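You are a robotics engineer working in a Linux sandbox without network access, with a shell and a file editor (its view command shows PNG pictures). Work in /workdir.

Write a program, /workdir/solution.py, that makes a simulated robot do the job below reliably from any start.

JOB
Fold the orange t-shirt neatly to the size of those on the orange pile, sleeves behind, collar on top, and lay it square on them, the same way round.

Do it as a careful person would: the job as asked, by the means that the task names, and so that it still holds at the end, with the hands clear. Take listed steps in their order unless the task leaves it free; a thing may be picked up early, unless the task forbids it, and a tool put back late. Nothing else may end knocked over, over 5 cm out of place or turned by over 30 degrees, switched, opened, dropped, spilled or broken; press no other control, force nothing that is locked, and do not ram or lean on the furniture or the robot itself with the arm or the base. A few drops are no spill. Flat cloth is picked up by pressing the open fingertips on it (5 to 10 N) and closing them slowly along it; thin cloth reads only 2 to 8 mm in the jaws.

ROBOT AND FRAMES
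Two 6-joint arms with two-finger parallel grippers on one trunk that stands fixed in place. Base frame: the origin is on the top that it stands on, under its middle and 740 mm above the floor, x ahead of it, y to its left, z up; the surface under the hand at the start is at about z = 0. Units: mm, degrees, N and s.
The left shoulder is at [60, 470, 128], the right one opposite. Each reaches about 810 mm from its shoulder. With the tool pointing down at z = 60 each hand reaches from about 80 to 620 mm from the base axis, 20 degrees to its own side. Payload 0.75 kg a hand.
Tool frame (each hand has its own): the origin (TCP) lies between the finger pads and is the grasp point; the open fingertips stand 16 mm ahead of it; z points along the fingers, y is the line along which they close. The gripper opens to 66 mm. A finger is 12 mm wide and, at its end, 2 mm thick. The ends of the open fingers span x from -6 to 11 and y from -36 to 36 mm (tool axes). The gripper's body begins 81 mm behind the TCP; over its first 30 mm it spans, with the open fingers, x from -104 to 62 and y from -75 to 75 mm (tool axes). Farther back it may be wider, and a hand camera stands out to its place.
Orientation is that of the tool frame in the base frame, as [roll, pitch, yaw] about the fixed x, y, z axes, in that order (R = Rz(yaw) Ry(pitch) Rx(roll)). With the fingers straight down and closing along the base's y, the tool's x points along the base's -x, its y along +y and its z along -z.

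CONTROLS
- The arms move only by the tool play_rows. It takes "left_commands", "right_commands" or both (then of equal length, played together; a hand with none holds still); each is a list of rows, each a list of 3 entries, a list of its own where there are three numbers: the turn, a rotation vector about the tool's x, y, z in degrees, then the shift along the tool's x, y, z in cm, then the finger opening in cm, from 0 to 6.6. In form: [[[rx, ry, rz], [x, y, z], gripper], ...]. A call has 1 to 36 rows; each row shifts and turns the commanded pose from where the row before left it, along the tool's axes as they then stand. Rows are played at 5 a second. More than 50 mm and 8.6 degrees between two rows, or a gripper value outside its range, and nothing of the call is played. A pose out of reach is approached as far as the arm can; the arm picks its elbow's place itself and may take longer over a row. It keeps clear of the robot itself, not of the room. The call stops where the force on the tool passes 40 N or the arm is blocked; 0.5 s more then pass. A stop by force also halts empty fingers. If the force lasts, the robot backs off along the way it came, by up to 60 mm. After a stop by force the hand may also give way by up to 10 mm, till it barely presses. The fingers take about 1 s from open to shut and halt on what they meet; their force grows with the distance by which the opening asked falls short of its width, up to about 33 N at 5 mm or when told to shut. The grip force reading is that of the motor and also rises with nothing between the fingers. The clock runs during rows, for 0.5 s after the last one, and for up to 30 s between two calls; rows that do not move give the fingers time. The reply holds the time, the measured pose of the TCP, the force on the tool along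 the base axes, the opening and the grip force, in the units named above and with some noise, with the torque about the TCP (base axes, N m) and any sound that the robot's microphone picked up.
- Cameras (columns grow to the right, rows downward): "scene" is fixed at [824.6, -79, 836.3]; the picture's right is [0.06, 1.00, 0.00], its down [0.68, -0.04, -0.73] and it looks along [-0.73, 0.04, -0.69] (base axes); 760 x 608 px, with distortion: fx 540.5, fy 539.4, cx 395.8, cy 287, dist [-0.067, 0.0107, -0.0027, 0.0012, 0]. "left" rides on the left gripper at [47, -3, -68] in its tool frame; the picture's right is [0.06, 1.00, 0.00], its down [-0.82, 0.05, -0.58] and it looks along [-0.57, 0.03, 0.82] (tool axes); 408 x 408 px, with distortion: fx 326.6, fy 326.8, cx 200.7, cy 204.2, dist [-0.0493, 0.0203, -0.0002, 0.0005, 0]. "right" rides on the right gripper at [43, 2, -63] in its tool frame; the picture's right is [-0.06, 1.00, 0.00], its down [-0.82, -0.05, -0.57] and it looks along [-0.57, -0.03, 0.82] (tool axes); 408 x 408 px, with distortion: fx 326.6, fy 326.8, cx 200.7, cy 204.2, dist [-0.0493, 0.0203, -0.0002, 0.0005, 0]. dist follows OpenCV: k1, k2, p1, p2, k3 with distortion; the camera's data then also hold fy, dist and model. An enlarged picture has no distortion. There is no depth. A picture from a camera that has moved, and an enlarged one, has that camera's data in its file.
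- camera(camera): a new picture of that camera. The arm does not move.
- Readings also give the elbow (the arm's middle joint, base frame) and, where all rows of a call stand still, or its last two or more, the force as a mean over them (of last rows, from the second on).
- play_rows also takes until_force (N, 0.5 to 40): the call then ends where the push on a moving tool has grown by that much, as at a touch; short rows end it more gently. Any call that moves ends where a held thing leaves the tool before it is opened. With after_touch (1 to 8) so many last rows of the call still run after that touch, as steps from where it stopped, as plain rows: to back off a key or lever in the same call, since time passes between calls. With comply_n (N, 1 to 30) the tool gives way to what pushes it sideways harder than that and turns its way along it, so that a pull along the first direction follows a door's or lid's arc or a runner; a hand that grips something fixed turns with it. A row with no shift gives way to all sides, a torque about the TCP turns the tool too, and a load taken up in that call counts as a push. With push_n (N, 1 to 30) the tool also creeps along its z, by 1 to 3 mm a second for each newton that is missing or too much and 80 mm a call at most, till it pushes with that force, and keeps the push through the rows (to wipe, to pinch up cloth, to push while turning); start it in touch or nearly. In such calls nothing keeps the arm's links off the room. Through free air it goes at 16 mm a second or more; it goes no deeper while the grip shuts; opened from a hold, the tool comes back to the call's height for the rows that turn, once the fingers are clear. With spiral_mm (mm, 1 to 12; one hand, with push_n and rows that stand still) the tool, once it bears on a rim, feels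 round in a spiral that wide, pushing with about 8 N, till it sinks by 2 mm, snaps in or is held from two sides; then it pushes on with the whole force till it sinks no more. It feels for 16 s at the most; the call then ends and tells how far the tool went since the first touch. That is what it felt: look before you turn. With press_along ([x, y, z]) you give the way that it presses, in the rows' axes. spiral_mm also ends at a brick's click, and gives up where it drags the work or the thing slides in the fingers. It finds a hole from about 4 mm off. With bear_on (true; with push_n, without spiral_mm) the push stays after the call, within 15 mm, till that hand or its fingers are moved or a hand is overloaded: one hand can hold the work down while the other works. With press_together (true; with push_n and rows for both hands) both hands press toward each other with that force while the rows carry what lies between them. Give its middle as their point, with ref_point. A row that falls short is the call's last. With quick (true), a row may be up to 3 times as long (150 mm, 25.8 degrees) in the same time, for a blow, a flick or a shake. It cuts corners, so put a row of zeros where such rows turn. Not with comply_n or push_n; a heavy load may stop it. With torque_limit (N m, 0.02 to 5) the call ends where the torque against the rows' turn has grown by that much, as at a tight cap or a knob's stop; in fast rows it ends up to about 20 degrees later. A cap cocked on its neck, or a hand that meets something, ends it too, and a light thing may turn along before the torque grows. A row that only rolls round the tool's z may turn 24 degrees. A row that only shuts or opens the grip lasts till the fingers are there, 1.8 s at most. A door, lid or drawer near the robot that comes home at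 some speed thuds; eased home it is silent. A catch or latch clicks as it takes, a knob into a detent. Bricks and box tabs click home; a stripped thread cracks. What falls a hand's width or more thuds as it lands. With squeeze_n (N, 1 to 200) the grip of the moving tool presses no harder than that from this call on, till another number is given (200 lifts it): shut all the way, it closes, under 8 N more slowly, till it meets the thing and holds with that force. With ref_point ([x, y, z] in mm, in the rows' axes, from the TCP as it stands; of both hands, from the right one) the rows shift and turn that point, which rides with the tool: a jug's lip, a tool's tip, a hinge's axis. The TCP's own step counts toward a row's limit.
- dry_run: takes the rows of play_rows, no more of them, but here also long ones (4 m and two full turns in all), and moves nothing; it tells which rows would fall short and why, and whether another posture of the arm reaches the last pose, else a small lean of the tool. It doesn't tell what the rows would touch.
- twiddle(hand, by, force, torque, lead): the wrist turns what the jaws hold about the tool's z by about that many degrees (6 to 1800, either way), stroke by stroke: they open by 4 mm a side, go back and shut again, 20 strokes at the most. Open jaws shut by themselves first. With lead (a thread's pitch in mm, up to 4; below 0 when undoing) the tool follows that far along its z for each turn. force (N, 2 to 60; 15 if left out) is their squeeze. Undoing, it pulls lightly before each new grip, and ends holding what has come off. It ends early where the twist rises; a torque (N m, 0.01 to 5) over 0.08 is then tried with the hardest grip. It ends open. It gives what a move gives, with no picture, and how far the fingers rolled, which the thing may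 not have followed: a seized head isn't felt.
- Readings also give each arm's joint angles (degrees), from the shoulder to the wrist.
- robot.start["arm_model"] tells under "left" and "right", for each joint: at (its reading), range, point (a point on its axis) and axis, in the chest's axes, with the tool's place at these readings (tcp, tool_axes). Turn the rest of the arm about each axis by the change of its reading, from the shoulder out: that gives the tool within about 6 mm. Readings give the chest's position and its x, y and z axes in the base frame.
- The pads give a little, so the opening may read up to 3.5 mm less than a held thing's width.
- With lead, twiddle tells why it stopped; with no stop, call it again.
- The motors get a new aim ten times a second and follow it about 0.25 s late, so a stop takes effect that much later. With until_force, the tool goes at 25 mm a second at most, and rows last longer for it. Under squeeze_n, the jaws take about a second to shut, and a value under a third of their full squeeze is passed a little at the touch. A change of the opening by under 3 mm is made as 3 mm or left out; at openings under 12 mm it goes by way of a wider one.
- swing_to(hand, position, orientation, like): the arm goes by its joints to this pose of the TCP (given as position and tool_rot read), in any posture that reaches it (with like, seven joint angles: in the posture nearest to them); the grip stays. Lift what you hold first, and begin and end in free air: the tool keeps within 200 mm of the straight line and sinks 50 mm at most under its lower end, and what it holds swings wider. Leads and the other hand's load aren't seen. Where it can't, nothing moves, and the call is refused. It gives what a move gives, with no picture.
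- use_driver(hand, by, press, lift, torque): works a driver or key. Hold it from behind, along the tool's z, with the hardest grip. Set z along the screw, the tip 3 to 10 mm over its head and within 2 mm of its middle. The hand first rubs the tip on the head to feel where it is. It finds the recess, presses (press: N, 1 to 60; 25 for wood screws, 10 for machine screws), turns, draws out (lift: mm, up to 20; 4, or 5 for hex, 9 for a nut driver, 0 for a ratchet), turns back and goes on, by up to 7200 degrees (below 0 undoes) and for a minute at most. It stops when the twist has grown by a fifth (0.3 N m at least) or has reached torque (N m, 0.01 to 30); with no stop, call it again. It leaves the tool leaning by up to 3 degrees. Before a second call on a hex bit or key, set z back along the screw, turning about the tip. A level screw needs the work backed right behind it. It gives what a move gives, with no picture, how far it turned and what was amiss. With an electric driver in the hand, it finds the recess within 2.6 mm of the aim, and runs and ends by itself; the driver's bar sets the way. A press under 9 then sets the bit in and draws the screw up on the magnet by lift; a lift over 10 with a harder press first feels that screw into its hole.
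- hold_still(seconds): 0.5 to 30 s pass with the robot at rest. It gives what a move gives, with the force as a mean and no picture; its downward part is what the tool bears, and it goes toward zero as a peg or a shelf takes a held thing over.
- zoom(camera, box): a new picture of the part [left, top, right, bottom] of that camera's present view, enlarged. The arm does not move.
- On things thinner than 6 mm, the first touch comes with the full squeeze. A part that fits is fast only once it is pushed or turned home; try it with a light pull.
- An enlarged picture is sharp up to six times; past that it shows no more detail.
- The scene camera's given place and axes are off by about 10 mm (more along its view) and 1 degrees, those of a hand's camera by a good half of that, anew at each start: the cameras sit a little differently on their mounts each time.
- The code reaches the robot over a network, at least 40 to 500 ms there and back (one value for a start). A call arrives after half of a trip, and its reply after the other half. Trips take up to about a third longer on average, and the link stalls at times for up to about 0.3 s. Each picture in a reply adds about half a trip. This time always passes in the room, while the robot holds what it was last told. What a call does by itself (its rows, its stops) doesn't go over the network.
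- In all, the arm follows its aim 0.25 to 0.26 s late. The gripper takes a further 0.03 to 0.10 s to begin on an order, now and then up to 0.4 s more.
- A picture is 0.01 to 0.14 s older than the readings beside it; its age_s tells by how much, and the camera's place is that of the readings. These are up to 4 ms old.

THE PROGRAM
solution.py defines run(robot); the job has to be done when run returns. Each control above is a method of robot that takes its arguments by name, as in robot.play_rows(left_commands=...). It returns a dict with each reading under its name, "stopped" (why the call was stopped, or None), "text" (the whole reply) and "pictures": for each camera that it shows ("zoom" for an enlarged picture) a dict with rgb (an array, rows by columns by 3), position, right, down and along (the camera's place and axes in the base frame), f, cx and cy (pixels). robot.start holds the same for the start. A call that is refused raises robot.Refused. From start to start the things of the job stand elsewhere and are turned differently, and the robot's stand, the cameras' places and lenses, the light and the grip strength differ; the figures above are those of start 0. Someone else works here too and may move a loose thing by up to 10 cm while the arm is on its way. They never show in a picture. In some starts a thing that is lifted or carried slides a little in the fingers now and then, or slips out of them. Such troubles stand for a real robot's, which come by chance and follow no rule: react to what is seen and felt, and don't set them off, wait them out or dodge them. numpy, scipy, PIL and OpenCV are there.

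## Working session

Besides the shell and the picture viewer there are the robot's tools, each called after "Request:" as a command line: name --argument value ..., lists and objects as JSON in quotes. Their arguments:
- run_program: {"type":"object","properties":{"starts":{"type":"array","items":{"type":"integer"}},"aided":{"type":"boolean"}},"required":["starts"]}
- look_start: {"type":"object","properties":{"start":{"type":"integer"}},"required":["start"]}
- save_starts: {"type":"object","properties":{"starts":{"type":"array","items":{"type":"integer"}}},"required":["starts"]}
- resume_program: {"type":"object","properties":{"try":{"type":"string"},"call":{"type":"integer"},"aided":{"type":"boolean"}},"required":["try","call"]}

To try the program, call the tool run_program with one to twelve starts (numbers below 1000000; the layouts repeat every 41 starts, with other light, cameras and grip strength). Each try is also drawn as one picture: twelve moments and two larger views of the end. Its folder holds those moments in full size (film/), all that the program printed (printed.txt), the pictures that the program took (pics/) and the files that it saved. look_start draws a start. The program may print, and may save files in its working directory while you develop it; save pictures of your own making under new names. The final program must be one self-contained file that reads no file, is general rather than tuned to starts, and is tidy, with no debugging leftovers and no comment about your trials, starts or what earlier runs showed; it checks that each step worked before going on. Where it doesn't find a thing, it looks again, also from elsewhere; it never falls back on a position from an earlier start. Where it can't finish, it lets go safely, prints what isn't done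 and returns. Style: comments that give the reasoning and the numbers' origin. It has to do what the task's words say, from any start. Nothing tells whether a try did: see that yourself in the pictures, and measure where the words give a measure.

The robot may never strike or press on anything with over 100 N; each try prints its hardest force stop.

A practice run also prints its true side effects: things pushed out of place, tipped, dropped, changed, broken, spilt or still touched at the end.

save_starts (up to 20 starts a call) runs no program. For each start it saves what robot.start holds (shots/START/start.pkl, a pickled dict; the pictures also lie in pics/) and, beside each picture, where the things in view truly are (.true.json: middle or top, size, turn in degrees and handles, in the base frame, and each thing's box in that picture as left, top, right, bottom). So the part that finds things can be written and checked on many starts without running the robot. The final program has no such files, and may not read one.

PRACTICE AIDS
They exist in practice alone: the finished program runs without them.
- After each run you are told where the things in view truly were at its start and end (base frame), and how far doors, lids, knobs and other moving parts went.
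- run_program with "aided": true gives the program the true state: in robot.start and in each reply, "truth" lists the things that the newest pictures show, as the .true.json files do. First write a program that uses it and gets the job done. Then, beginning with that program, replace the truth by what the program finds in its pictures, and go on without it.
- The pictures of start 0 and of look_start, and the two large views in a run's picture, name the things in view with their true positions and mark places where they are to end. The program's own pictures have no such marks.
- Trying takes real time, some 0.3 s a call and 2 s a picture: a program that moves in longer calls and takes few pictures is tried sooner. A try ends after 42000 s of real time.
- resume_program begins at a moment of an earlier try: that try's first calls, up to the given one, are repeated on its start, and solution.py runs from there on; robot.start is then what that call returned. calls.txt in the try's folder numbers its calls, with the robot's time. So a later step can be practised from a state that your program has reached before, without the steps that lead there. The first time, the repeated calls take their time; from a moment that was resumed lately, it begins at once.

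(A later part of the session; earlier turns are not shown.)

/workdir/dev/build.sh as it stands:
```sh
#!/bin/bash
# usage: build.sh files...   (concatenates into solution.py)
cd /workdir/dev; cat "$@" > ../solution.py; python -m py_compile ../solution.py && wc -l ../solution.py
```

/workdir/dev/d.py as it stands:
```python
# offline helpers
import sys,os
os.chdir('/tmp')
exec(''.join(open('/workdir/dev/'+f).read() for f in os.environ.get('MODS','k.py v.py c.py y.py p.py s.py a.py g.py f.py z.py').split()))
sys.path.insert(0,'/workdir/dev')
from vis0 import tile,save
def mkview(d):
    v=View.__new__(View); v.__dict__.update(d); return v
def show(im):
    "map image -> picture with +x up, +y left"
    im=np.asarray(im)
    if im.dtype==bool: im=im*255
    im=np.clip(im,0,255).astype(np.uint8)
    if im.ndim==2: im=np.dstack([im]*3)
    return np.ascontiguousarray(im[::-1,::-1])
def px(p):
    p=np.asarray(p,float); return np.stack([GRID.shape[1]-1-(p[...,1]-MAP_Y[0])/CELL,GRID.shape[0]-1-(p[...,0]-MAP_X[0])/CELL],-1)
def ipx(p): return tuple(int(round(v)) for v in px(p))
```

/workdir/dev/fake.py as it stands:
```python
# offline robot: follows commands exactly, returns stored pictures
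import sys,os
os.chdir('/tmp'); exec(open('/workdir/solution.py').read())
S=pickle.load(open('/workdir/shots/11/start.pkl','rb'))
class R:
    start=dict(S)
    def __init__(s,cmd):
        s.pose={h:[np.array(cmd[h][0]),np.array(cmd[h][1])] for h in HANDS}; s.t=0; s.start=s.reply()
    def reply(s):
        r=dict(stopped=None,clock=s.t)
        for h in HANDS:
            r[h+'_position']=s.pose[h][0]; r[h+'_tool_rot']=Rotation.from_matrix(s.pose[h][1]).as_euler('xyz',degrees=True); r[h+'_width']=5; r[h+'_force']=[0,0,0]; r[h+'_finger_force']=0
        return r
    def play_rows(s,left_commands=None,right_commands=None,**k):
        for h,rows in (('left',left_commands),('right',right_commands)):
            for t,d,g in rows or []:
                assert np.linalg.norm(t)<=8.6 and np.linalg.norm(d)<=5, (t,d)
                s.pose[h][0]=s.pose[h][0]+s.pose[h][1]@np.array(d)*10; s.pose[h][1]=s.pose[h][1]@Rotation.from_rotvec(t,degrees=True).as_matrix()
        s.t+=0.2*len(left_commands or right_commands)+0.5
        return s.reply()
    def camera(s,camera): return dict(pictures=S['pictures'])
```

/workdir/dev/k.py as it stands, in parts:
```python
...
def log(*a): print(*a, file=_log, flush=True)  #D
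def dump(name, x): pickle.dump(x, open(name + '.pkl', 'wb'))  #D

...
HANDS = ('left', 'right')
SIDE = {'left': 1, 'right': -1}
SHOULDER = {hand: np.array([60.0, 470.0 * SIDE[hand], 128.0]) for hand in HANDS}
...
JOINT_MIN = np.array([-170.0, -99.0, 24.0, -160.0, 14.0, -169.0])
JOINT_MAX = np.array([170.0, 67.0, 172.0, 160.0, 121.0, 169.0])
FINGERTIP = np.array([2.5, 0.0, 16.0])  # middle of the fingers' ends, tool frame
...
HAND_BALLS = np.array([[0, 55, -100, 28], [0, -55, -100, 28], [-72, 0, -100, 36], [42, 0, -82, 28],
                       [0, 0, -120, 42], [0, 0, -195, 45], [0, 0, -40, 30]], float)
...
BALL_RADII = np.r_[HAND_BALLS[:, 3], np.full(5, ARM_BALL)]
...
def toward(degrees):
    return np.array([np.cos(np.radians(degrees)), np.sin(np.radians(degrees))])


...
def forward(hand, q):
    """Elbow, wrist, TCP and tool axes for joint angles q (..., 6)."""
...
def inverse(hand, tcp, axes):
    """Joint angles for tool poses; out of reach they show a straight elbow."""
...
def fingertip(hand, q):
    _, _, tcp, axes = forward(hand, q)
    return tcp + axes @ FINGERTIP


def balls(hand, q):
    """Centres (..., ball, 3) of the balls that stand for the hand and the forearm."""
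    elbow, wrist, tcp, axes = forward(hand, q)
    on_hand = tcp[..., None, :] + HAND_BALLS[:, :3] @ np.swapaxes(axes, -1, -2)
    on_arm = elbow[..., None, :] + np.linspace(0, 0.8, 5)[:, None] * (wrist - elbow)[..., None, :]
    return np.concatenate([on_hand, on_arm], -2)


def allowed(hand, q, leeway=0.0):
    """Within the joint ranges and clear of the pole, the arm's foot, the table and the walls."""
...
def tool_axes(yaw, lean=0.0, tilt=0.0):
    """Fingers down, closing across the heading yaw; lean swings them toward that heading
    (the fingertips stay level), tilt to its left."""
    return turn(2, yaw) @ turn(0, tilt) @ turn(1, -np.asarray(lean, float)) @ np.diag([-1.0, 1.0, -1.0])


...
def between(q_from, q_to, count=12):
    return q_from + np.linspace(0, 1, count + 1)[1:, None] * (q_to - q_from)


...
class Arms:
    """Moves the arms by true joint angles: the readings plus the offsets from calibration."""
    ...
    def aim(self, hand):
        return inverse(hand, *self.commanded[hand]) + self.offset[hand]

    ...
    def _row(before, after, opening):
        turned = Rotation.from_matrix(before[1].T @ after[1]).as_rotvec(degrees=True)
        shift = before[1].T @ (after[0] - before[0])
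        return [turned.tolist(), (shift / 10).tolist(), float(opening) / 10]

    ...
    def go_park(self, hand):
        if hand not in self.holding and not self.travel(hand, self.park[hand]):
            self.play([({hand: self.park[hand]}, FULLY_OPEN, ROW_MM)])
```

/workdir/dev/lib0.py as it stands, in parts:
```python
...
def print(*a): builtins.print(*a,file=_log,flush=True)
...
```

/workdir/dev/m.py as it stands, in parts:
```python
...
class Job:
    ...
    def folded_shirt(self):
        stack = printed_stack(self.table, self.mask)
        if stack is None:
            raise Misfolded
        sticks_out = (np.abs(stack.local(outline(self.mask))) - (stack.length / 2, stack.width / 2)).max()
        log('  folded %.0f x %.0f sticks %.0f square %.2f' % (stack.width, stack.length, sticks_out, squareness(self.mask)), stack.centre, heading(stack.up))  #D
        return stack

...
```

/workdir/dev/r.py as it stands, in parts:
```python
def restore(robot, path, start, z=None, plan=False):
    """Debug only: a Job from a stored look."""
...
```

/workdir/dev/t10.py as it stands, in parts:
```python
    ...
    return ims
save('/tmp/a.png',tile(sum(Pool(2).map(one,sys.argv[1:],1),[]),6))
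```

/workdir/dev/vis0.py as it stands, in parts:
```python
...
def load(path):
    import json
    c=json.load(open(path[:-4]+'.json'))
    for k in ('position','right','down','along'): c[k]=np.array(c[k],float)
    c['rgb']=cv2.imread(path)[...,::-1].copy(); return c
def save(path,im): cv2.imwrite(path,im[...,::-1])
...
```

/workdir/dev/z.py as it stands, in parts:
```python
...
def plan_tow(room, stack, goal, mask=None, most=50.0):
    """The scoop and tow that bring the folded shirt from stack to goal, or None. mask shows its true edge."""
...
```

```bash
cd /workdir/runs/021_start11; tail -n 4 log.txt | cut -c1-900; cd /workdir/dev; cat > /tmp/x.py <<'E'
exec(open('/workdir/dev/fake.py').read())
D=pickle.load(open('/workdir/runs/014_start11/look05.pkl','rb'))
job = restore(R(D['commanded']), '/workdir/runs/014_start11/look05.pkl', 11, 15.0)
carry = plan_tow(job.room, job.folded_shirt(), job.pile, job.mask, 200)
print(np.c_[carry.paths['left'][1:], forward('left',carry.paths['left'][1:])[1]-SHOULDER['left'],carry.ways['left'][:,:3]]); print(job.arms.offset)
S=pickle.load(open('/workdir/shots/11/start.pkl','rb')); print([j['range'] for j in S['arm_model']['left']['joints']] if 'joints' in S['arm_model']['left'] else S['arm_model']['left'])
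E
python /tmp/x.py; grep -h TROUBLE /workdir/runs/020_*/log.txt | cut -c1-330 | sort | uniq -c | sort -rn | head -20
```

```text
  play t=548.8 rows 1 sim 1.6 real 11 l tip [206.1  37.6  31. ] err [-0.2  1.4  1.8] F [-1.5  3.6  1.6] w 8.1/33
grip [-20.  -56.6] [-20.  -67.1]
  play t=552.7 rows 21 sim 3.9 real 38 l tip [156.3 277.8  63. ] err [-60.8 -17.5  -5.1] F [-0.7 -1.7  1.6] w 8.1/33
TROUBLE left hand out of reach, approached as far as the arm can row 16 (row 16: the arm would meet the robot's body; short by 10.0 mm and 2.0 degrees)
[[ -53.1    9.5  142.5 -122.    35.6   61.   149.3 -199.1   21.1  206.3   94.2   25.4]
 [ -59.7   15.   132.7 -124.8   30.4   57.6  149.2 -255.1   21.1  206.1   38.2   25.4]
 [ -67.8    8.   134.1 -128.9   14.3   49.9  107.5 -263.9   52.3  185.    46.8   36. ]
 [ -65.7    3.1  141.4 -130.8   16.8   53.7  102.9 -227.8   52.3  180.5   82.9   36. ]
 [ -62.8   -2.   148.3 -129.6   19.2   54.9   98.4 -191.7   52.3  175.9  119.    36. ]
 [ -58.9   -7.4  154.9 -125.2   21.6   53.8   93.8 -155.6   52.3  171.4  155.1   36. ]
 [ -53.2  -13.9  160.9 -115.8   24.1   48.7   89.2 -119.5   54.   166.8  191.2   37.6]
 [ -38.3  -21.9  162.9  -84.6   35.7   28.5  103.4  -81.8   67.2  162.3  227.3   51.5]
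 [ -27.9  -28.6  159.4  -56.7   48.7    7.6  119.9  -63.6   96.   157.7  263.4   64. ]
 [  -4.4  -24.1  162.2  -55.8   66.    30.5  131.6  -10.1   75.   153.2  299.5   64. ]
 [  -4.1  -24.   160.6  -58.4   60.8   38.1  138.1   -9.8   80.3  184.9  300.4   64. ]
 [  -5.8  -11.8  149.   -53.6   65.7   42.5  199.7  -20.4   85.9  216.1  295.3   69.6]
 [  -9.4   -1.6  137.   -49.    70.8   44.6  258.1  -42.7   87.9  245.9  284.2   71.5]
 [  -1.7   -2.   133.1  -43.9   77.9   45.4  275.    -8.   104.6  262.7  318.9   88.3]
 [   5.2   -1.2  128.1  -39.7   84.6   46.5  291.8   26.7  121.2  279.6  353.6  104.9]
 [  11.3    1.3  122.8  -36.3   89.8   48.7  308.7   61.4  130.3  296.4  388.3  113.9]
 [  16.5    4.6  116.8  -33.4   94.6   50.7  325.5   96.1  138.3  313.3  423.   122. ]
 [  16.7    7.4  109.1  -25.2   96.8   49.   350.8  105.1  156.   330.1  457.7  122. ]
 [  14.6   13.5   99.9  -14.3  100.6   46.8  390.1  101.5  158.6  347.   492.4  114.4]
 [  11.1   30.4   87.4   -1.2  109.5   48.1  459.7   90.3   89.3  363.8  527.1   72. ]]
{'left': array([-0. , -0.3, -0.2,  1.1,  2. , -0.2]), 'right': array([-0.1, -0.5, -0.2,  1.6,  0.2, -2. ])}
{'at': [50.59, 10.94, 0.0, 66.9, 0.07, 103.32, 50.3], 'range': [[-175.0, 175.0], [-104.0, 70.0], [0.0, 0.0], [2.0, 178.0], [-175.0, 175.0], [-105.0, 126.0], [-175.0, 175.0]], 'point': [[60.0, 470.0, -48.0], [60.0, 470.0, 0.0], [60.0, 470.0, 0.0], [133.3, 380.8, 283.3], [257.4, 229.8, 325.4], [319.5, 154.2, 346.4], [318.0, 155.8, 241.7]], 'axis': [[0.0, 0.0, -1.0], [0.7726, 0.6349, 0.0], [0.0, 0.0, 0.0], [0.7726, 0.6349, 0.0], [-0.6207, 0.7553, -0.2105], [0.7728, 0.6347, -0.0012], [0.0139, -0.015, 0.9998]], 'slides': [False, False, False, False, False, False, False], 'tcp': [316.8, 157.2, 146.7], 'tool_axes': [[-0.9999, 0.0044, 0.0132], [0.0046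, 0.9999, 0.0149], [-0.0131, 0.015, -0.9998]]}
      2 TROUBLE left hand out of reach, approached as far as the arm can row 3 (row 3: the arm would meet the robot's body; short by 7.0 mm and 0.0 degrees)
      1 TROUBLE stopped in row 6 (right hand): the held thing left the tool; the commanded pose is now the measured one None
      1 TROUBLE stopped in row 3 (left hand): the force on the tool passed its limit at 42 N (the readings are from after the stop); the commanded pose is now the measured one None
      1 TROUBLE stopped in row 13 (right hand): the held thing left the tool; the commanded pose is now the measured one None
      1 TROUBLE stopped in row 1 (left hand): the force on the tool passed its limit at 56 N (the readings are from after the stop); the commanded pose is now the measured one None
      1 TROUBLE left hand out of reach, approached as far as the arm can row 3 (row 3: the arm would meet the robot's body; short by 6.0 mm and 0.0 degrees)
      1 TROUBLE left hand out of reach, approached as far as the arm can row 3 (row 3: the arm would meet the robot's body; short by 10.0 mm and 0.0 degrees)
      1 TROUBLE left hand out of reach, approached as far as the arm can row 2 (row 2: the arm would meet the robot's body; short by 15.0 mm and 0.0 degrees)
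```

```bash
cd /workdir/dev; cat > e13.py <<'E'


def run(robot):
    arms = Arms(robot)
    for hand in HANDS:
        arms.go_park(hand)
    rng = np.random.default_rng(int(robot.start['left_position'][0] * 10))
    data = []
    t0 = time.time()
    while len(data) < 500:
        hand = HANDS[rng.integers(2)]
        kind = rng.integers(4)
        if kind < 2:
            tip = np.r_[rng.uniform(50, 230) * toward(rng.uniform(-100, 100)), rng.uniform(0, 120) if kind else rng.uniform(0, 540)]
        else:
            tip = np.r_[SHOULDER[hand][:2] + rng.uniform(110, 300) * toward(-SIDE[hand] * rng.uniform(-20, 120)), rng.uniform(0, 130)]
        axes = tool_axes(rng.uniform(0, 360), rng.uniform(-50, 50) * rng.integers(2), rng.uniform(-58, 58) * rng.integers(2))
        q = inverse(hand, tip - axes @ FINGERTIP, axes)
        if not ((q >= JOINT_MIN) & (q <= JOINT_MAX)).all():
            continue
        path = between(arms.aim(hand), q, 24)
        ok = allowed(hand, path)
        if not ok[:16].all():
            continue
        path = path[[3, 7, 11, 13, 15, 17, 18, 19, 20, 21, 22, 23]]
        poses = [arms.commanded[hand]] + list(zip(*forward(hand, path)[2:]))
        rows = [arms._row(a, b, 44.0) for a, b in zip(poses, poses[1:])]
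        try:
            reply = robot.dry_run(**{hand + '_commands': rows})
        except robot.Refused as e:
            log('refused', e); continue
        data.append((hand, path, reply['text']))
        if len(data) < 12: log(hand, q, ok[-1], reply['text'], list(reply))
    log('time', time.time() - t0)
    dump('dry', data)
E
./build.sh k.py e13.py
```

```text
316 ../solution.py
```

Request:
run_program --starts '[0,1,2,3,4,5,6,7]' --aided true

```text
start 0: the program ran to its end; ended at 80 s after 502 calls; force stops 0; side effects: none; picture: runs/022_start0/film.png
truly, at the start (base frame, mm): orange t-shirt middle [172.0, 59.0, 28.0], its own corners (two of the hem, then the upper outer ends) [[111.0, 81.0, 2.0], [133.0, -8.0, 2.0], [161.0, -37.0, 1.0], [134.0, 144.0, 1.0]], the middle of its top edge [270.0, 31.0, 2.0], 20% lying open; folded orange t-shirt middle [106.0, -209.0, 31.0], turned -59.0 degrees; folded orange t-shirt middle [108.0, -220.0, 10.0], turned -62.0 degrees
truly, at the end (base frame, mm): orange t-shirt middle [172.0, 59.0, 28.0], its own corners (two of the hem, then the upper outer ends) [[111.0, 81.0, 2.0], [133.0, -8.0, 2.0], [161.0, -37.0, 1.0], [134.0, 144.0, 1.0]], the middle of its top edge [270.0, 31.0, 2.0], 20% lying open; folded orange t-shirt middle [106.0, -209.0, 31.0], turned -59.0 degrees; folded orange t-shirt middle [108.0, -220.0, 10.0], turned -62.0 degrees

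start 1: the program ran to its end; ended at 45 s after 502 calls; force stops 0; side effects: none; picture: runs/022_start1/film.png
truly, at the start (base frame, mm): orange t-shirt middle [427.0, 47.0, 28.0], its own corners (two of the hem, then the upper outer ends) [[492.0, 49.0, 2.0], [438.0, 124.0, 2.0], [401.0, 140.0, 1.0], [494.0, -18.0, 1.0]], the middle of its top edge [325.0, 36.0, 2.0], 21% lying open; folded orange t-shirt middle [314.0, 391.0, 31.0], turned 84.0 degrees; folded orange t-shirt middle [316.0, 404.0, 10.0], turned 81.0 degrees
truly, at the end (base frame, mm): orange t-shirt middle [427.0, 47.0, 28.0], its own corners (two of the hem, then the upper outer ends) [[492.0, 49.0, 2.0], [438.0, 124.0, 2.0], [401.0, 140.0, 1.0], [494.0, -18.0, 1.0]], the middle of its top edge [325.0, 36.0, 2.0], 21% lying open; folded orange t-shirt middle [314.0, 391.0, 31.0], turned 84.0 degrees; folded orange t-shirt middle [316.0, 404.0, 10.0], turned 81.0 degrees

start 2: the program ran to its end; ended at 98 s after 502 calls; force stops 0; side effects: none; picture: runs/022_start2/film.png
truly, at the start (base frame, mm): orange t-shirt middle [366.0, -32.0, 28.0], its own corners (two of the hem, then the upper outer ends) [[424.0, -62.0, 2.0], [413.0, 29.0, 2.0], [388.0, 62.0, 1.0], [393.0, -121.0, 1.0]], the middle of its top edge [272.0, 7.0, 2.0], 20% lying open; folded orange t-shirt middle [310.0, 346.0, 31.0], turned 61.0 degrees; folded orange t-shirt middle [317.0, 348.0, 10.0], turned 59.0 degrees
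truly, at the end (base frame, mm): orange t-shirt middle [366.0, -32.0, 28.0], its own corners (two of the hem, then the upper outer ends) [[424.0, -62.0, 2.0], [413.0, 29.0, 2.0], [388.0, 62.0, 1.0], [393.0, -121.0, 1.0]], the middle of its top edge [272.0, 7.0, 2.0], 20% lying open; folded orange t-shirt middle [310.0, 346.0, 31.0], turned 61.0 degrees; folded orange t-shirt middle [317.0, 348.0, 10.0], turned 59.0 degrees

start 3: the program ran to its end; ended at 94 s after 502 calls; force stops 0; side effects: none; picture: runs/022_start3/film.png
truly, at the start (base frame, mm): orange t-shirt middle [371.0, -69.0, 28.0], its own corners (two of the hem, then the upper outer ends) [[427.0, -104.0, 2.0], [424.0, -12.0, 2.0], [403.0, 23.0, 1.0], [390.0, -160.0, 1.0]], the middle of its top edge [282.0, -21.0, 2.0], 21% lying open; folded orange t-shirt middle [304.0, 364.0, 31.0], turned 63.0 degrees; folded orange t-shirt middle [310.0, 366.0, 10.0], turned 61.0 degrees
truly, at the end (base frame, mm): orange t-shirt middle [371.0, -69.0, 28.0], its own corners (two of the hem, then the upper outer ends) [[427.0, -104.0, 2.0], [424.0, -12.0, 2.0], [403.0, 23.0, 1.0], [390.0, -160.0, 1.0]], the middle of its top edge [282.0, -21.0, 2.0], 21% lying open; folded orange t-shirt middle [304.0, 364.0, 31.0], turned 63.0 degrees; folded orange t-shirt middle [310.0, 366.0, 10.0], turned 61.0 degrees

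start 4: the program ran to its end; ended at 133 s after 502 calls; force stops 0; side effects: none; picture: runs/022_start4/film.png
truly, at the start (base frame, mm): orange t-shirt middle [400.0, 46.0, 28.0], its own corners (two of the hem, then the upper outer ends) [[465.0, 37.0, 2.0], [425.0, 120.0, 2.0], [391.0, 143.0, 1.0], [455.0, -29.0, 1.0]], the middle of its top edge [299.0, 53.0, 2.0], 20% lying open; folded orange t-shirt middle [396.0, 338.0, 31.0], turned 90.0 degrees; folded orange t-shirt middle [397.0, 347.0, 10.0], turned 88.0 degrees
truly, at the end (base frame, mm): orange t-shirt middle [400.0, 46.0, 28.0], its own corners (two of the hem, then the upper outer ends) [[465.0, 37.0, 2.0], [425.0, 120.0, 2.0], [391.0, 143.0, 1.0], [455.0, -29.0, 1.0]], the middle of its top edge [299.0, 53.0, 2.0], 20% lying open; folded orange t-shirt middle [396.0, 338.0, 31.0], turned 90.0 degrees; folded orange t-shirt middle [397.0, 347.0, 10.0], turned 88.0 degrees

start 5: the program ran to its end; ended at 97 s after 502 calls; force stops 0; side effects: none; picture: runs/022_start5/film.png
truly, at the start (base frame, mm): orange t-shirt middle [332.0, -153.0, 28.0], its own corners (two of the hem, then the upper outer ends) [[397.0, -155.0, 2.0], [348.0, -78.0, 2.0], [312.0, -59.0, 1.0], [395.0, -222.0, 1.0]], the middle of its top edge [230.0, -158.0, 2.0], 21% lying open; folded orange t-shirt middle [225.0, 249.0, 31.0], turned 93.0 degrees; folded orange t-shirt middle [224.0, 256.0, 10.0], turned 90.0 degrees
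truly, at the end (base frame, mm): orange t-shirt middle [332.0, -153.0, 28.0], its own corners (two of the hem, then the upper outer ends) [[397.0, -155.0, 2.0], [348.0, -78.0, 2.0], [312.0, -59.0, 1.0], [395.0, -222.0, 1.0]], the middle of its top edge [230.0, -158.0, 2.0], 21% lying open; folded orange t-shirt middle [225.0, 249.0, 31.0], turned 93.0 degrees; folded orange t-shirt middle [224.0, 256.0, 10.0], turned 90.0 degrees

start 6: the program ran to its end; ended at 99 s after 502 calls; force stops 0; side effects: none; picture: runs/022_start6/film.png
truly, at the start (base frame, mm): orange t-shirt middle [91.0, 171.0, 28.0], its own corners (two of the hem, then the upper outer ends) [[38.0, 210.0, 2.0], [35.0, 118.0, 2.0], [54.0, 82.0, 1.0], [78.0, 264.0, 1.0]], the middle of its top edge [178.0, 118.0, 2.0], 21% lying open; folded orange t-shirt middle [161.0, -274.0, 31.0], turned -107.0 degrees; folded orange t-shirt middle [157.0, -281.0, 10.0], turned -110.0 degrees
truly, at the end (base frame, mm): orange t-shirt middle [91.0, 171.0, 28.0], its own corners (two of the hem, then the upper outer ends) [[38.0, 210.0, 2.0], [35.0, 118.0, 2.0], [54.0, 82.0, 1.0], [78.0, 264.0, 1.0]], the middle of its top edge [178.0, 118.0, 2.0], 21% lying open; folded orange t-shirt middle [161.0, -274.0, 31.0], turned -107.0 degrees; folded orange t-shirt middle [157.0, -281.0, 10.0], turned -110.0 degrees

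start 7: the program ran to its end; ended at 26 s after 502 calls; force stops 0; side effects: none; picture: runs/022_start7/film.png
truly, at the start (base frame, mm): orange t-shirt middle [175.0, 191.0, 28.0], its own corners (two of the hem, then the upper outer ends) [[110.0, 195.0, 2.0], [157.0, 116.0, 2.0], [193.0, 96.0, 1.0], [114.0, 262.0, 1.0]], the middle of its top edge [277.0, 193.0, 2.0], 20% lying open; folded orange t-shirt middle [172.0, -184.0, 31.0], turned -78.0 degrees; folded orange t-shirt middle [174.0, -186.0, 10.0], turned -81.0 degrees
truly, at the end (base frame, mm): orange t-shirt middle [175.0, 191.0, 28.0], its own corners (two of the hem, then the upper outer ends) [[110.0, 195.0, 2.0], [157.0, 116.0, 2.0], [193.0, 96.0, 1.0], [114.0, 262.0, 1.0]], the middle of its top edge [277.0, 193.0, 2.0], 20% lying open; folded orange t-shirt middle [172.0, -184.0, 31.0], turned -78.0 degrees; folded orange t-shirt middle [174.0, -186.0, 10.0], turned -81.0 degrees
```

```bash
cd /workdir/runs; sed -n 3,14p 022_start0/log.txt | cut -c1-700
```

```text
left [-76.6  26.9  33.  -25.4  71.7 117.2] False every row is in reach ['stopped', 'text', 'every row is in reach', 'truth', 'pictures']
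right [  28.   -18.7  131.7    0.    66.9 -126.4] True every row is in reach ['stopped', 'text', 'every row is in reach', 'truth', 'pictures']
right [84.1 -9.8 98.1  0.  91.6 30.9] True every row is in reach ['stopped', 'text', 'every row is in reach', 'truth', 'pictures']
left [-84.4   3.2 107.5 -54.2  27.7 -26.4] False every row is in reach ['stopped', 'text', 'every row is in reach', 'truth', 'pictures']
left [-40.3  -2.  146.   30.7  85.9  81.2] True every row is in reach ['stopped', 'text', 'every row is in reach', 'truth', 'pictures']
left [-101.8   -6.9  128.5   18.9   31.   -82.4] True every row is in reach ['stopped', 'text', 'every row is in reach', 'truth', 'pictures']
right [ 65.5  -5.3 127.3 -14.1 102.2  65.4] True every row is in reach ['stopped', 'text', 'every row is in reach', 'truth', 'pictures']
left [-90.4  26.7  91.8   0.   61.4  30.7] False left hand would fall short: row 12 (row 12: the arm would meet the robot's body; short by 31.0 mm and 5.0 degrees; no clear posture reaches the last pose from here) ['stopped', 'text', 'left hand would fall short', 'truth', 'pictures']
right [ 95.7  40.8  66.3 -35.9  40.  144.3] False right hand would fall short: row 12 (row 12: the arm would meet the robot's body; short by 9.0 mm and 1.0 degrees; another posture of the arm reaches the last pose) ['stopped', 'text', 'right hand would fall short', 'truth', 'pictures']
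left [ -63.8   51.8   49.3  -23.5   93.5 -147.9] True every row is in reach ['stopped', 'text', 'every row is in reach', 'truth', 'pictures']
left [-12.5 -22.3 157.  -58.9  22.4 -94. ] True every row is in reach ['stopped', 'text', 'every row is in reach', 'truth', 'pictures']
time 102.54538869857788
```

```bash
cd /workdir/dev; cat > t12.py <<'E'
import os
os.environ['MODS']='k.py'
exec(open('/workdir/dev/d.py').read().split('def mkview')[0])
import glob,re,collections
Q=[];L=[];why=collections.Counter()
for f in glob.glob('/workdir/runs/022_*/dry.pkl'):
    for hand,path,text in pickle.load(open(f,'rb')):
        m=re.search(r'\(row (\d+): ([^;]*)',text)
        n=int(m.group(1))-1 if m else 12
        if m: why[m.group(2)]+=1
        if hand=='right': path=path*[-1,1,1,-1,1,-1]
        for i in range(4,min(n+1,12)):
            if i==n and 'body' not in m.group(2): continue
            Q.append(path[i]); L.append(i==n)
Q=np.array(Q);L=np.array(L); print(why,len(Q),L.sum())
ok=allowed('left',Q)
print('allowed & bad',(ok&L).sum(),'not allowed & good',(~ok&~L).sum(),'allowed',ok.sum())
pickle.dump((Q,L),open('/workdir/dev/dry.pkl','wb'))
C=balls('left',Q); e,w,t,ax=forward('left',Q); tip=fingertip('left',Q)
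pole=np.hypot(C[...,0],C[...,1])-BALL_RADII
for i in np.nonzero(ok&L)[0][:70]:
    print(Q[i],'tip',tip[i],'pole %.0f b%d z%.0f'%(pole[i].min(),pole[i].argmin(),C[i,pole[i].argmin(),2]),'wrist r %.0f z %.0f'%(np.hypot(*(w[i]-SHOULDER['left'])[:2]),w[i,2]))
E
python t12.py
```

```text
Counter({"the arm would meet the robot's body": 550}) 31415 550
allowed & bad 88 not allowed & good 3031 allowed 27922
[-123.3  -11.3  140.6   10.4   83.4  -75.5] tip [ 26.3 352.4  65.2] pole 219 b2 z161 wrist r 232 z 244
[-71.2  -4.3 140.3 -18.3  86.1  85. ] tip [ 33.  347.2  62.9] pole 212 b2 z157 wrist r 245 z 216
[-47.8  -0.9 145.6 -24.1  68.1 -21. ] tip [ 81.9 322.2  14.5] pole 266 b1 z106 wrist r 228 z 184
[ -47.8  -18.4  144.6    9.    70.4 -134.6] tip [179.7 382.8  48.8] pole 331 b5 z250 wrist r 204 z 254
[-155.9  -10.6  143.7   22.9   87.8  -33.1] tip [ 11.  357.6  79.2] pole 296 b2 z131 wrist r 222 z 229
[-109.2   -4.9  140.9    7.3   74.4   94.9] tip [ 43.2 333.6  31.4] pole 199 b5 z212 wrist r 242 z 216
[-10.2  -9.8 138.5 -12.1  83.9 156.4] tip [180.1 403.9  66.8] pole 402 b2 z204 wrist r 241 z 246
[-70.3 -16.2 147.8   9.4  63.  104.5] tip [141.2 343.8  27.1] pole 263 b0 z123 wrist r 198 z 234
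[ -6.2 -10.  154.6 -71.3  56.3 -90.8] tip [245.2 278.3  59.7] pole 374 b0 z161 wrist r 180 z 189
[ -9.4 -24.1 155.1  -0.   49.  -48.7] tip [214.  442.5  13.6] pole 428 b3 z112 wrist r 158 z 229
[-140.3    7.7  138.6   31.1   79.2   98.3] tip [ 25.  296.2  34.1] pole 235 b3 z102 wrist r 265 z 168
[-158.6  -10.1  148.5   53.3   77.4  101.4] tip [-11.9 259.   91.8] pole 269 b6 z122 wrist r 205 z 209
[ -80.7   -5.4  139.9  -11.5   81.4 -103.6] tip [ 35.6 342.1  50.2] pole 206 b5 z218 wrist r 245 z 222
[ -77.3  -11.6  150.1  -10.3   55.1 -116.2] tip [ 59.9 316.8   1.3] pole 247 b3 z96 wrist r 197 z 209
[-125.3   -1.8  152.1   59.1   65.3   85.8] tip [107.3 243.7  42.2] pole 212 b3 z119 wrist r 198 z 169
[-118.5   -2.9  150.6   40.    66.9 -147.1] tip [112.3 302.5  22.7] pole 215 b1 z104 wrist r 205 z 177
[-71.3  -9.1 145.9 -17.   72.8 -21.7] tip [ 38.6 341.8  34.9] pole 235 b1 z131 wrist r 216 z 215
[-122.1    1.5  152.8   43.2   69.5  -68.2] tip [125.4 316.8  24.3] pole 204 b2 z95 wrist r 197 z 156
[-63.9   2.4 143.8 -14.8  71.5 167. ] tip [ 63.9 344.4   7.7] pole 240 b0 z99 wrist r 239 z 176
[ -83.3   10.5  137.4   -1.2   79.3 -129. ] tip [ 67.1 354.4  10.3] pole 177 b5 z155 wrist r 273 z 158
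[-77.7  35.5  85.2 -40.2  61.8 -79.5] tip [ 43.3 -39.7   9. ] pole 47 b3 z112 wrist r 481 z 184
[ -87.9    4.4  134.9    7.3   89.1 -136.5] tip [ 89.9 352.   51.6] pole 163 b5 z192 wrist r 278 z 195
[-109.2   -8.   148.3   15.7   59.3 -153.6] tip [ 58.8 318.2   2.9] pole 227 b1 z111 wrist r 209 z 203
[-141.2    7.8  141.2   25.4   77.8   97.7] tip [ 27.9 325.6  23.2] pole 254 b3 z90 wrist r 254 z 160
[-70.6   4.7 142.7 -10.7  73.5  53.1] tip [ 60.5 358.2   9.2] pole 209 b2 z72 wrist r 245 z 169
[-99.7   9.4 117.4  12.   41.4 139.1] tip [23.9 74.3 26.8] pole 41 b3 z132 wrist r 348 z 235
[-119.    19.3  124.7   72.2   49.3  138.5] tip [13.  65.4  6.2] pole 68 b6 z43 wrist r 332 z 149
[-38.  -11.4 142.2   4.4  74.   88.2] tip [178.5 400.7  42.8] pole 312 b2 z143 wrist r 226 z 238
[ -4.8 -13.7 140.9 -19.3  83.6 122.2] tip [177.2 391.3  75.2] pole 385 b2 z207 wrist r 226 z 252
[-79.7  -5.4 156.2  80.9  63.1  78.6] tip [283.4 307.1  72.3] pole 266 b5 z168 wrist r 177 z 171
[ -55.3   -9.4  144.7   21.5   71.6 -132.5] tip [196.6 401.4  36.9] pole 300 b5 z216 wrist r 221 z 220
[-17.3   2.9 152.3 -66.   71.7 -93.6] tip [152.5 244.2  56.6] pole 308 b6 z81 wrist r 200 z 152
[-14.6 -20.5 147.2  14.6  73.1 107.8] tip [192.8 491.4  53.2] pole 398 b2 z153 wrist r 191 z 251
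[ -40.1    2.1  147.2  -46.5   79.2 -102.8] tip [ 52.  273.6  59.1] pole 265 b3 z116 wrist r 223 z 168
[-21.1   5.1 149.8 -50.   71.8 -76.3] tip [117.9 277.6  34.2] pole 315 b6 z63 wrist r 213 z 150
[-64.4  -7.3 147.   15.9  65.   22.4] tip [164.9 377.8  14.3] pole 264 b2 z83 wrist r 215 z 204
[-124.4  -12.6  146.8   28.1   81.1 -131.5] tip [ 84.  330.6  64.9] pole 232 b1 z140 wrist r 208 z 225
[-57.1   2.5 142.8 -21.9  77.  -14.6] tip [ 52.7 335.7  29.5] pole 241 b1 z111 wrist r 243 z 179
[-115.     6.3  148.6   28.7   73.1  -74. ] tip [114.1 356.5  14.5] pole 220 b2 z85 wrist r 219 z 148
[-127.1   -2.2  152.9   41.7   62.6  -54.7] tip [ 90.5 301.3  12. ] pole 201 b2 z90 wrist r 195 z 168
[-34.2 -19.7 148.4  15.9  73.2 106.8] tip [187.7 454.4  49.2] pole 359 b2 z146 wrist r 189 z 243
[ -7.3 -10.2 155.7 -72.5  38.8 -90.7] tip [280.4 311.2  26.1] pole 384 b0 z133 wrist r 175 z 186
[-119.5  -13.9  146.8   14.    61.8   27.9] tip [ 26.  313.8  25.7] pole 223 b0 z137 wrist r 205 z 229
[-16.6 -27.6 149.5   5.2  66.2 -59.8] tip [195.8 446.1  50. ] pole 417 b3 z147 wrist r 168 z 263
[-76.   -5.  163.8 109.5  46.2  72.3] tip [261.8 267.2  33.3] pole 281 b0 z63 wrist r 141 z 152
[-38.6   4.2 143.3  -7.9  71.3  -6.7] tip [125.9 380.9   4.4] pole 314 b1 z93 wrist r 243 z 170
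[-27.1  -3.4 137.  -20.9  96.4  24.5] tip [115.9 356.6  97.4] pole 337 b1 z195 wrist r 259 z 224
[-82.7  59.7  26.8 -40.8 111.8 -71.1] tip [ -5.5 -59.7  91.9] pole 51 b6 z131 wrist r 588 z 246
[ -83.    30.5   80.2  -16.6   64.  -101.6] tip [ 64.3 -40.7  43.9] pole 41 b3 z149 wrist r 484 z 250
[-77.7  -3.3 149.6  41.6  75.1  -9.6] tip [218.3 394.   50.3] pole 244 b5 z179 wrist r 209 z 181
[-77.1  11.9 122.2 -62.   44.1 -64.9] tip [18.4 52.  43.6] pole 61 b6 z83 wrist r 335 z 200
[-20.2 -12.3 151.3 -38.6  72.2 -30.2] tip [120.5 309.7  54. ] pole 338 b6 z93 wrist r 191 z 207
[-72.7  38.1  83.8 -37.4  89.9 -42.4] tip [51.  53.  25.5] pole 70 b6 z61 wrist r 487 z 169
[-77.   25.1  98.4 -39.5  79.5 -63.1] tip [11.1 75.1 52.6] pole 49 b3 z151 wrist r 431 z 209
[-102.5   -3.8  135.2   10.8   89.8   10.7] tip [ 73.3 341.3  75.3] pole 170 b5 z229 wrist r 264 z 233
[-96.4  -5.  149.   33.5  68.   97.9] tip [158.  335.2  26.7] pole 222 b5 z186 wrist r 209 z 189
[-147.2    6.   138.2   20.2   86.5   93.2] tip [  8.5 345.7  48.6] pole 276 b3 z113 wrist r 266 z 177
[-15.8 -23.3 152.1  11.4  63.3 -53.6] tip [190.3 470.8  31.3] pole 433 b10 z314 wrist r 170 z 239
[-12.7  -6.3 136.6  -1.8  82.7 -89. ] tip [192.3 430.7  58.1] pole 422 b3 z142 wrist r 255 z 239
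[ -1.1  -8.4 146.7 -25.6  72.8 -67.3] tip [176.8 376.7  39.5] pole 412 b3 z136 wrist r 215 z 210
[-35.9 -17.5 142.9   7.3  76.1  34.9] tip [182.7 415.7  59.9] pole 350 b2 z140 wrist r 211 z 258
[-44.7  -7.5 154.1  58.6  65.5  69.2] tip [285.4 484.9  53.4] pole 349 b5 z180 wrist r 185 z 183
[ -21.6   -6.1  139.5   11.3   85.4 -101.7] tip [179.9 465.4  60.7] pole 417 b3 z125 wrist r 245 z 226
[-108.3    4.   140.1    5.3   71.3  -84.7] tip [ 34.  339.8   4.9] pole 185 b5 z176 wrist r 256 z 180
[ -9.9 -21.2 153.1  -0.   48.1  67.5] tip [227.2 443.2  13.2] pole 407 b2 z129 wrist r 170 z 229
[-80.4 -11.  146.6  -3.2  69.1 141.8] tip [ 71.  346.9  23. ] pole 235 b5 z216 wrist r 211 z 220
[-43.8  -6.9 152.5 -43.   69.6 -74.6] tip [ 45.  290.6  41.3] pole 270 b3 z129 wrist r 192 z 185
[-123.1    4.7  149.1   34.2   77.7  -35.4] tip [115.5 340.2  36.1] pole 214 b2 z62 wrist r 216 z 153
[-34.5 -16.5 145.6 -24.8  88.1 147.9] tip [ 82.2 346.4  85.3] pole 311 b0 z169 wrist r 205 z 243
[-52.8   8.8 135.6  -2.8  81.4  87.8] tip [128.9 366.1  21.4] pole 248 b2 z102 wrist r 279 z 171
```

```bash
cd /workdir/dev; cat > t13.py <<'E'
import os
os.environ['MODS']='k.py'
exec(open('/workdir/dev/d.py').read().split('def mkview')[0])
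Q,L=pickle.load(open('/workdir/dev/dry.pkl','rb'))
e,w,t,ax=forward('left',Q)
def pts(P): return t[:,None]+np.array(P,float)@np.swapaxes(ax,-1,-2)
C=np.concatenate([balls('left',Q)[:,:7],pts([[0,0,4]])],1); Rr=np.r_[HAND_BALLS[:,3],24]
foot=np.hypot(C[...,0]-60,C[...,1]-470)-Rr
A=balls('left',Q); A=np.concatenate([A,C[:,-1:]],1); RA=np.r_[BALL_RADII,24]
pole=np.hypot(A[...,0],A[...,1])-RA
near=np.linalg.norm(t[:,:2]-[60,470],axis=1)<np.linalg.norm(t[:,:2],axis=1)
im=np.full((900,1400,3),255,np.uint8)
for k,(sel,D,Z) in enumerate(((near,foot,C[...,2]),(~near,pole,A[...,2]))):
    j=D.argmin(1); d=D.min(1); z=Z[np.arange(len(j)),j]
    for lab,col in ((False,(0,160,0)),(True,(255,0,0))):
        for a,b in zip(d[sel&(L==lab)],z[sel&(L==lab)]):
            if a<190: cv2.circle(im,(int(700*k+70+a*3),int(880-b*(2.5 if k==0 else 1.3))),1+lab,col,-1)
    for a in range(0,200,20): cv2.putText(im,str(a),(700*k+65+a*3,897),0,.4,(0,0,0),1); cv2.line(im,(700*k+70+a*3,0),(700*k+70+a*3,880),(200,200,200))
    for b in range(0,700,50): cv2.putText(im,str(b),(700*k+2,int(880-b*(2.5 if k==0 else 1.3))),0,.4,(0,0,0),1)
    for th in range(20,160,10): print(k,th,(sel&L&(d>th)).sum(),(sel&~L&(d<th)).sum())
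save('/tmp/a.png',im)
d=foot.min(1)
for i in np.nonzero(near&L&(d>115))[0]: print(Q[i],d[i].round(),foot[i].argmin(),C[i,foot[i].argmin()])
E
python t13.py
```

```text
0 20 146 0
0 30 144 0
0 40 139 4
0 50 129 19
0 60 122 55
0 70 117 112
0 80 99 207
0 90 76 361
0 100 44 589
0 110 20 928
0 120 5 1409
0 130 1 2036
0 140 0 2842
0 150 0 3781
1 20 48 888
1 30 21 1303
1 40 10 1778
1 50 3 2343
1 60 1 3049
1 70 0 3724
1 80 0 4546
1 90 0 5419
1 100 0 6372
1 110 0 7428
1 120 0 8504
1 130 0 9621
1 140 0 10674
1 150 0 11728
[-47.8  -0.9 145.6 -24.1  68.1 -21. ] 120.0 0 [163.6 364.6 104. ]
[-109.2   -4.9  140.9    7.3   74.4   94.9] 118.0 7 [ 37.7 329.7  41.5]
[-140.3    7.7  138.6   31.1   79.2   98.3] 132.0 2 [-75.5 370.   93. ]
[-141.2    7.8  141.2   25.4   77.8   97.7] 122.0 2 [-76.  388.8  88.1]
[-64.4  -7.3 147.   15.9  65.   22.4] 118.0 3 [163.7 367.4 119.5]
[-57.1   2.5 142.8 -21.9  77.  -14.6] 115.0 7 [ 61.9 330.9  36.1]
[ -7.3 -10.2 155.7 -72.5  38.8 -90.7] 116.0 2 [200.4 413.1  73.2]
[-119.5  -13.9  146.8   14.    61.8   27.9] 123.0 1 [-33.5 351.4 133.1]
[-12.7  -6.3 136.6  -1.8  82.7 -89. ] 120.0 7 [199.3 432.1  68.1]
[-35.9 -17.5 142.9   7.3  76.1  34.9] 116.0 7 [186.  409.7  70.1]
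[-108.3    4.   140.1    5.3   71.3  -84.7] 116.0 7 [ 33.1 332.5  14.6]
[-54.8  -3.4 140.8  10.1  73.6 -77.2] 122.0 7 [169.6 374.1  37.6]
```

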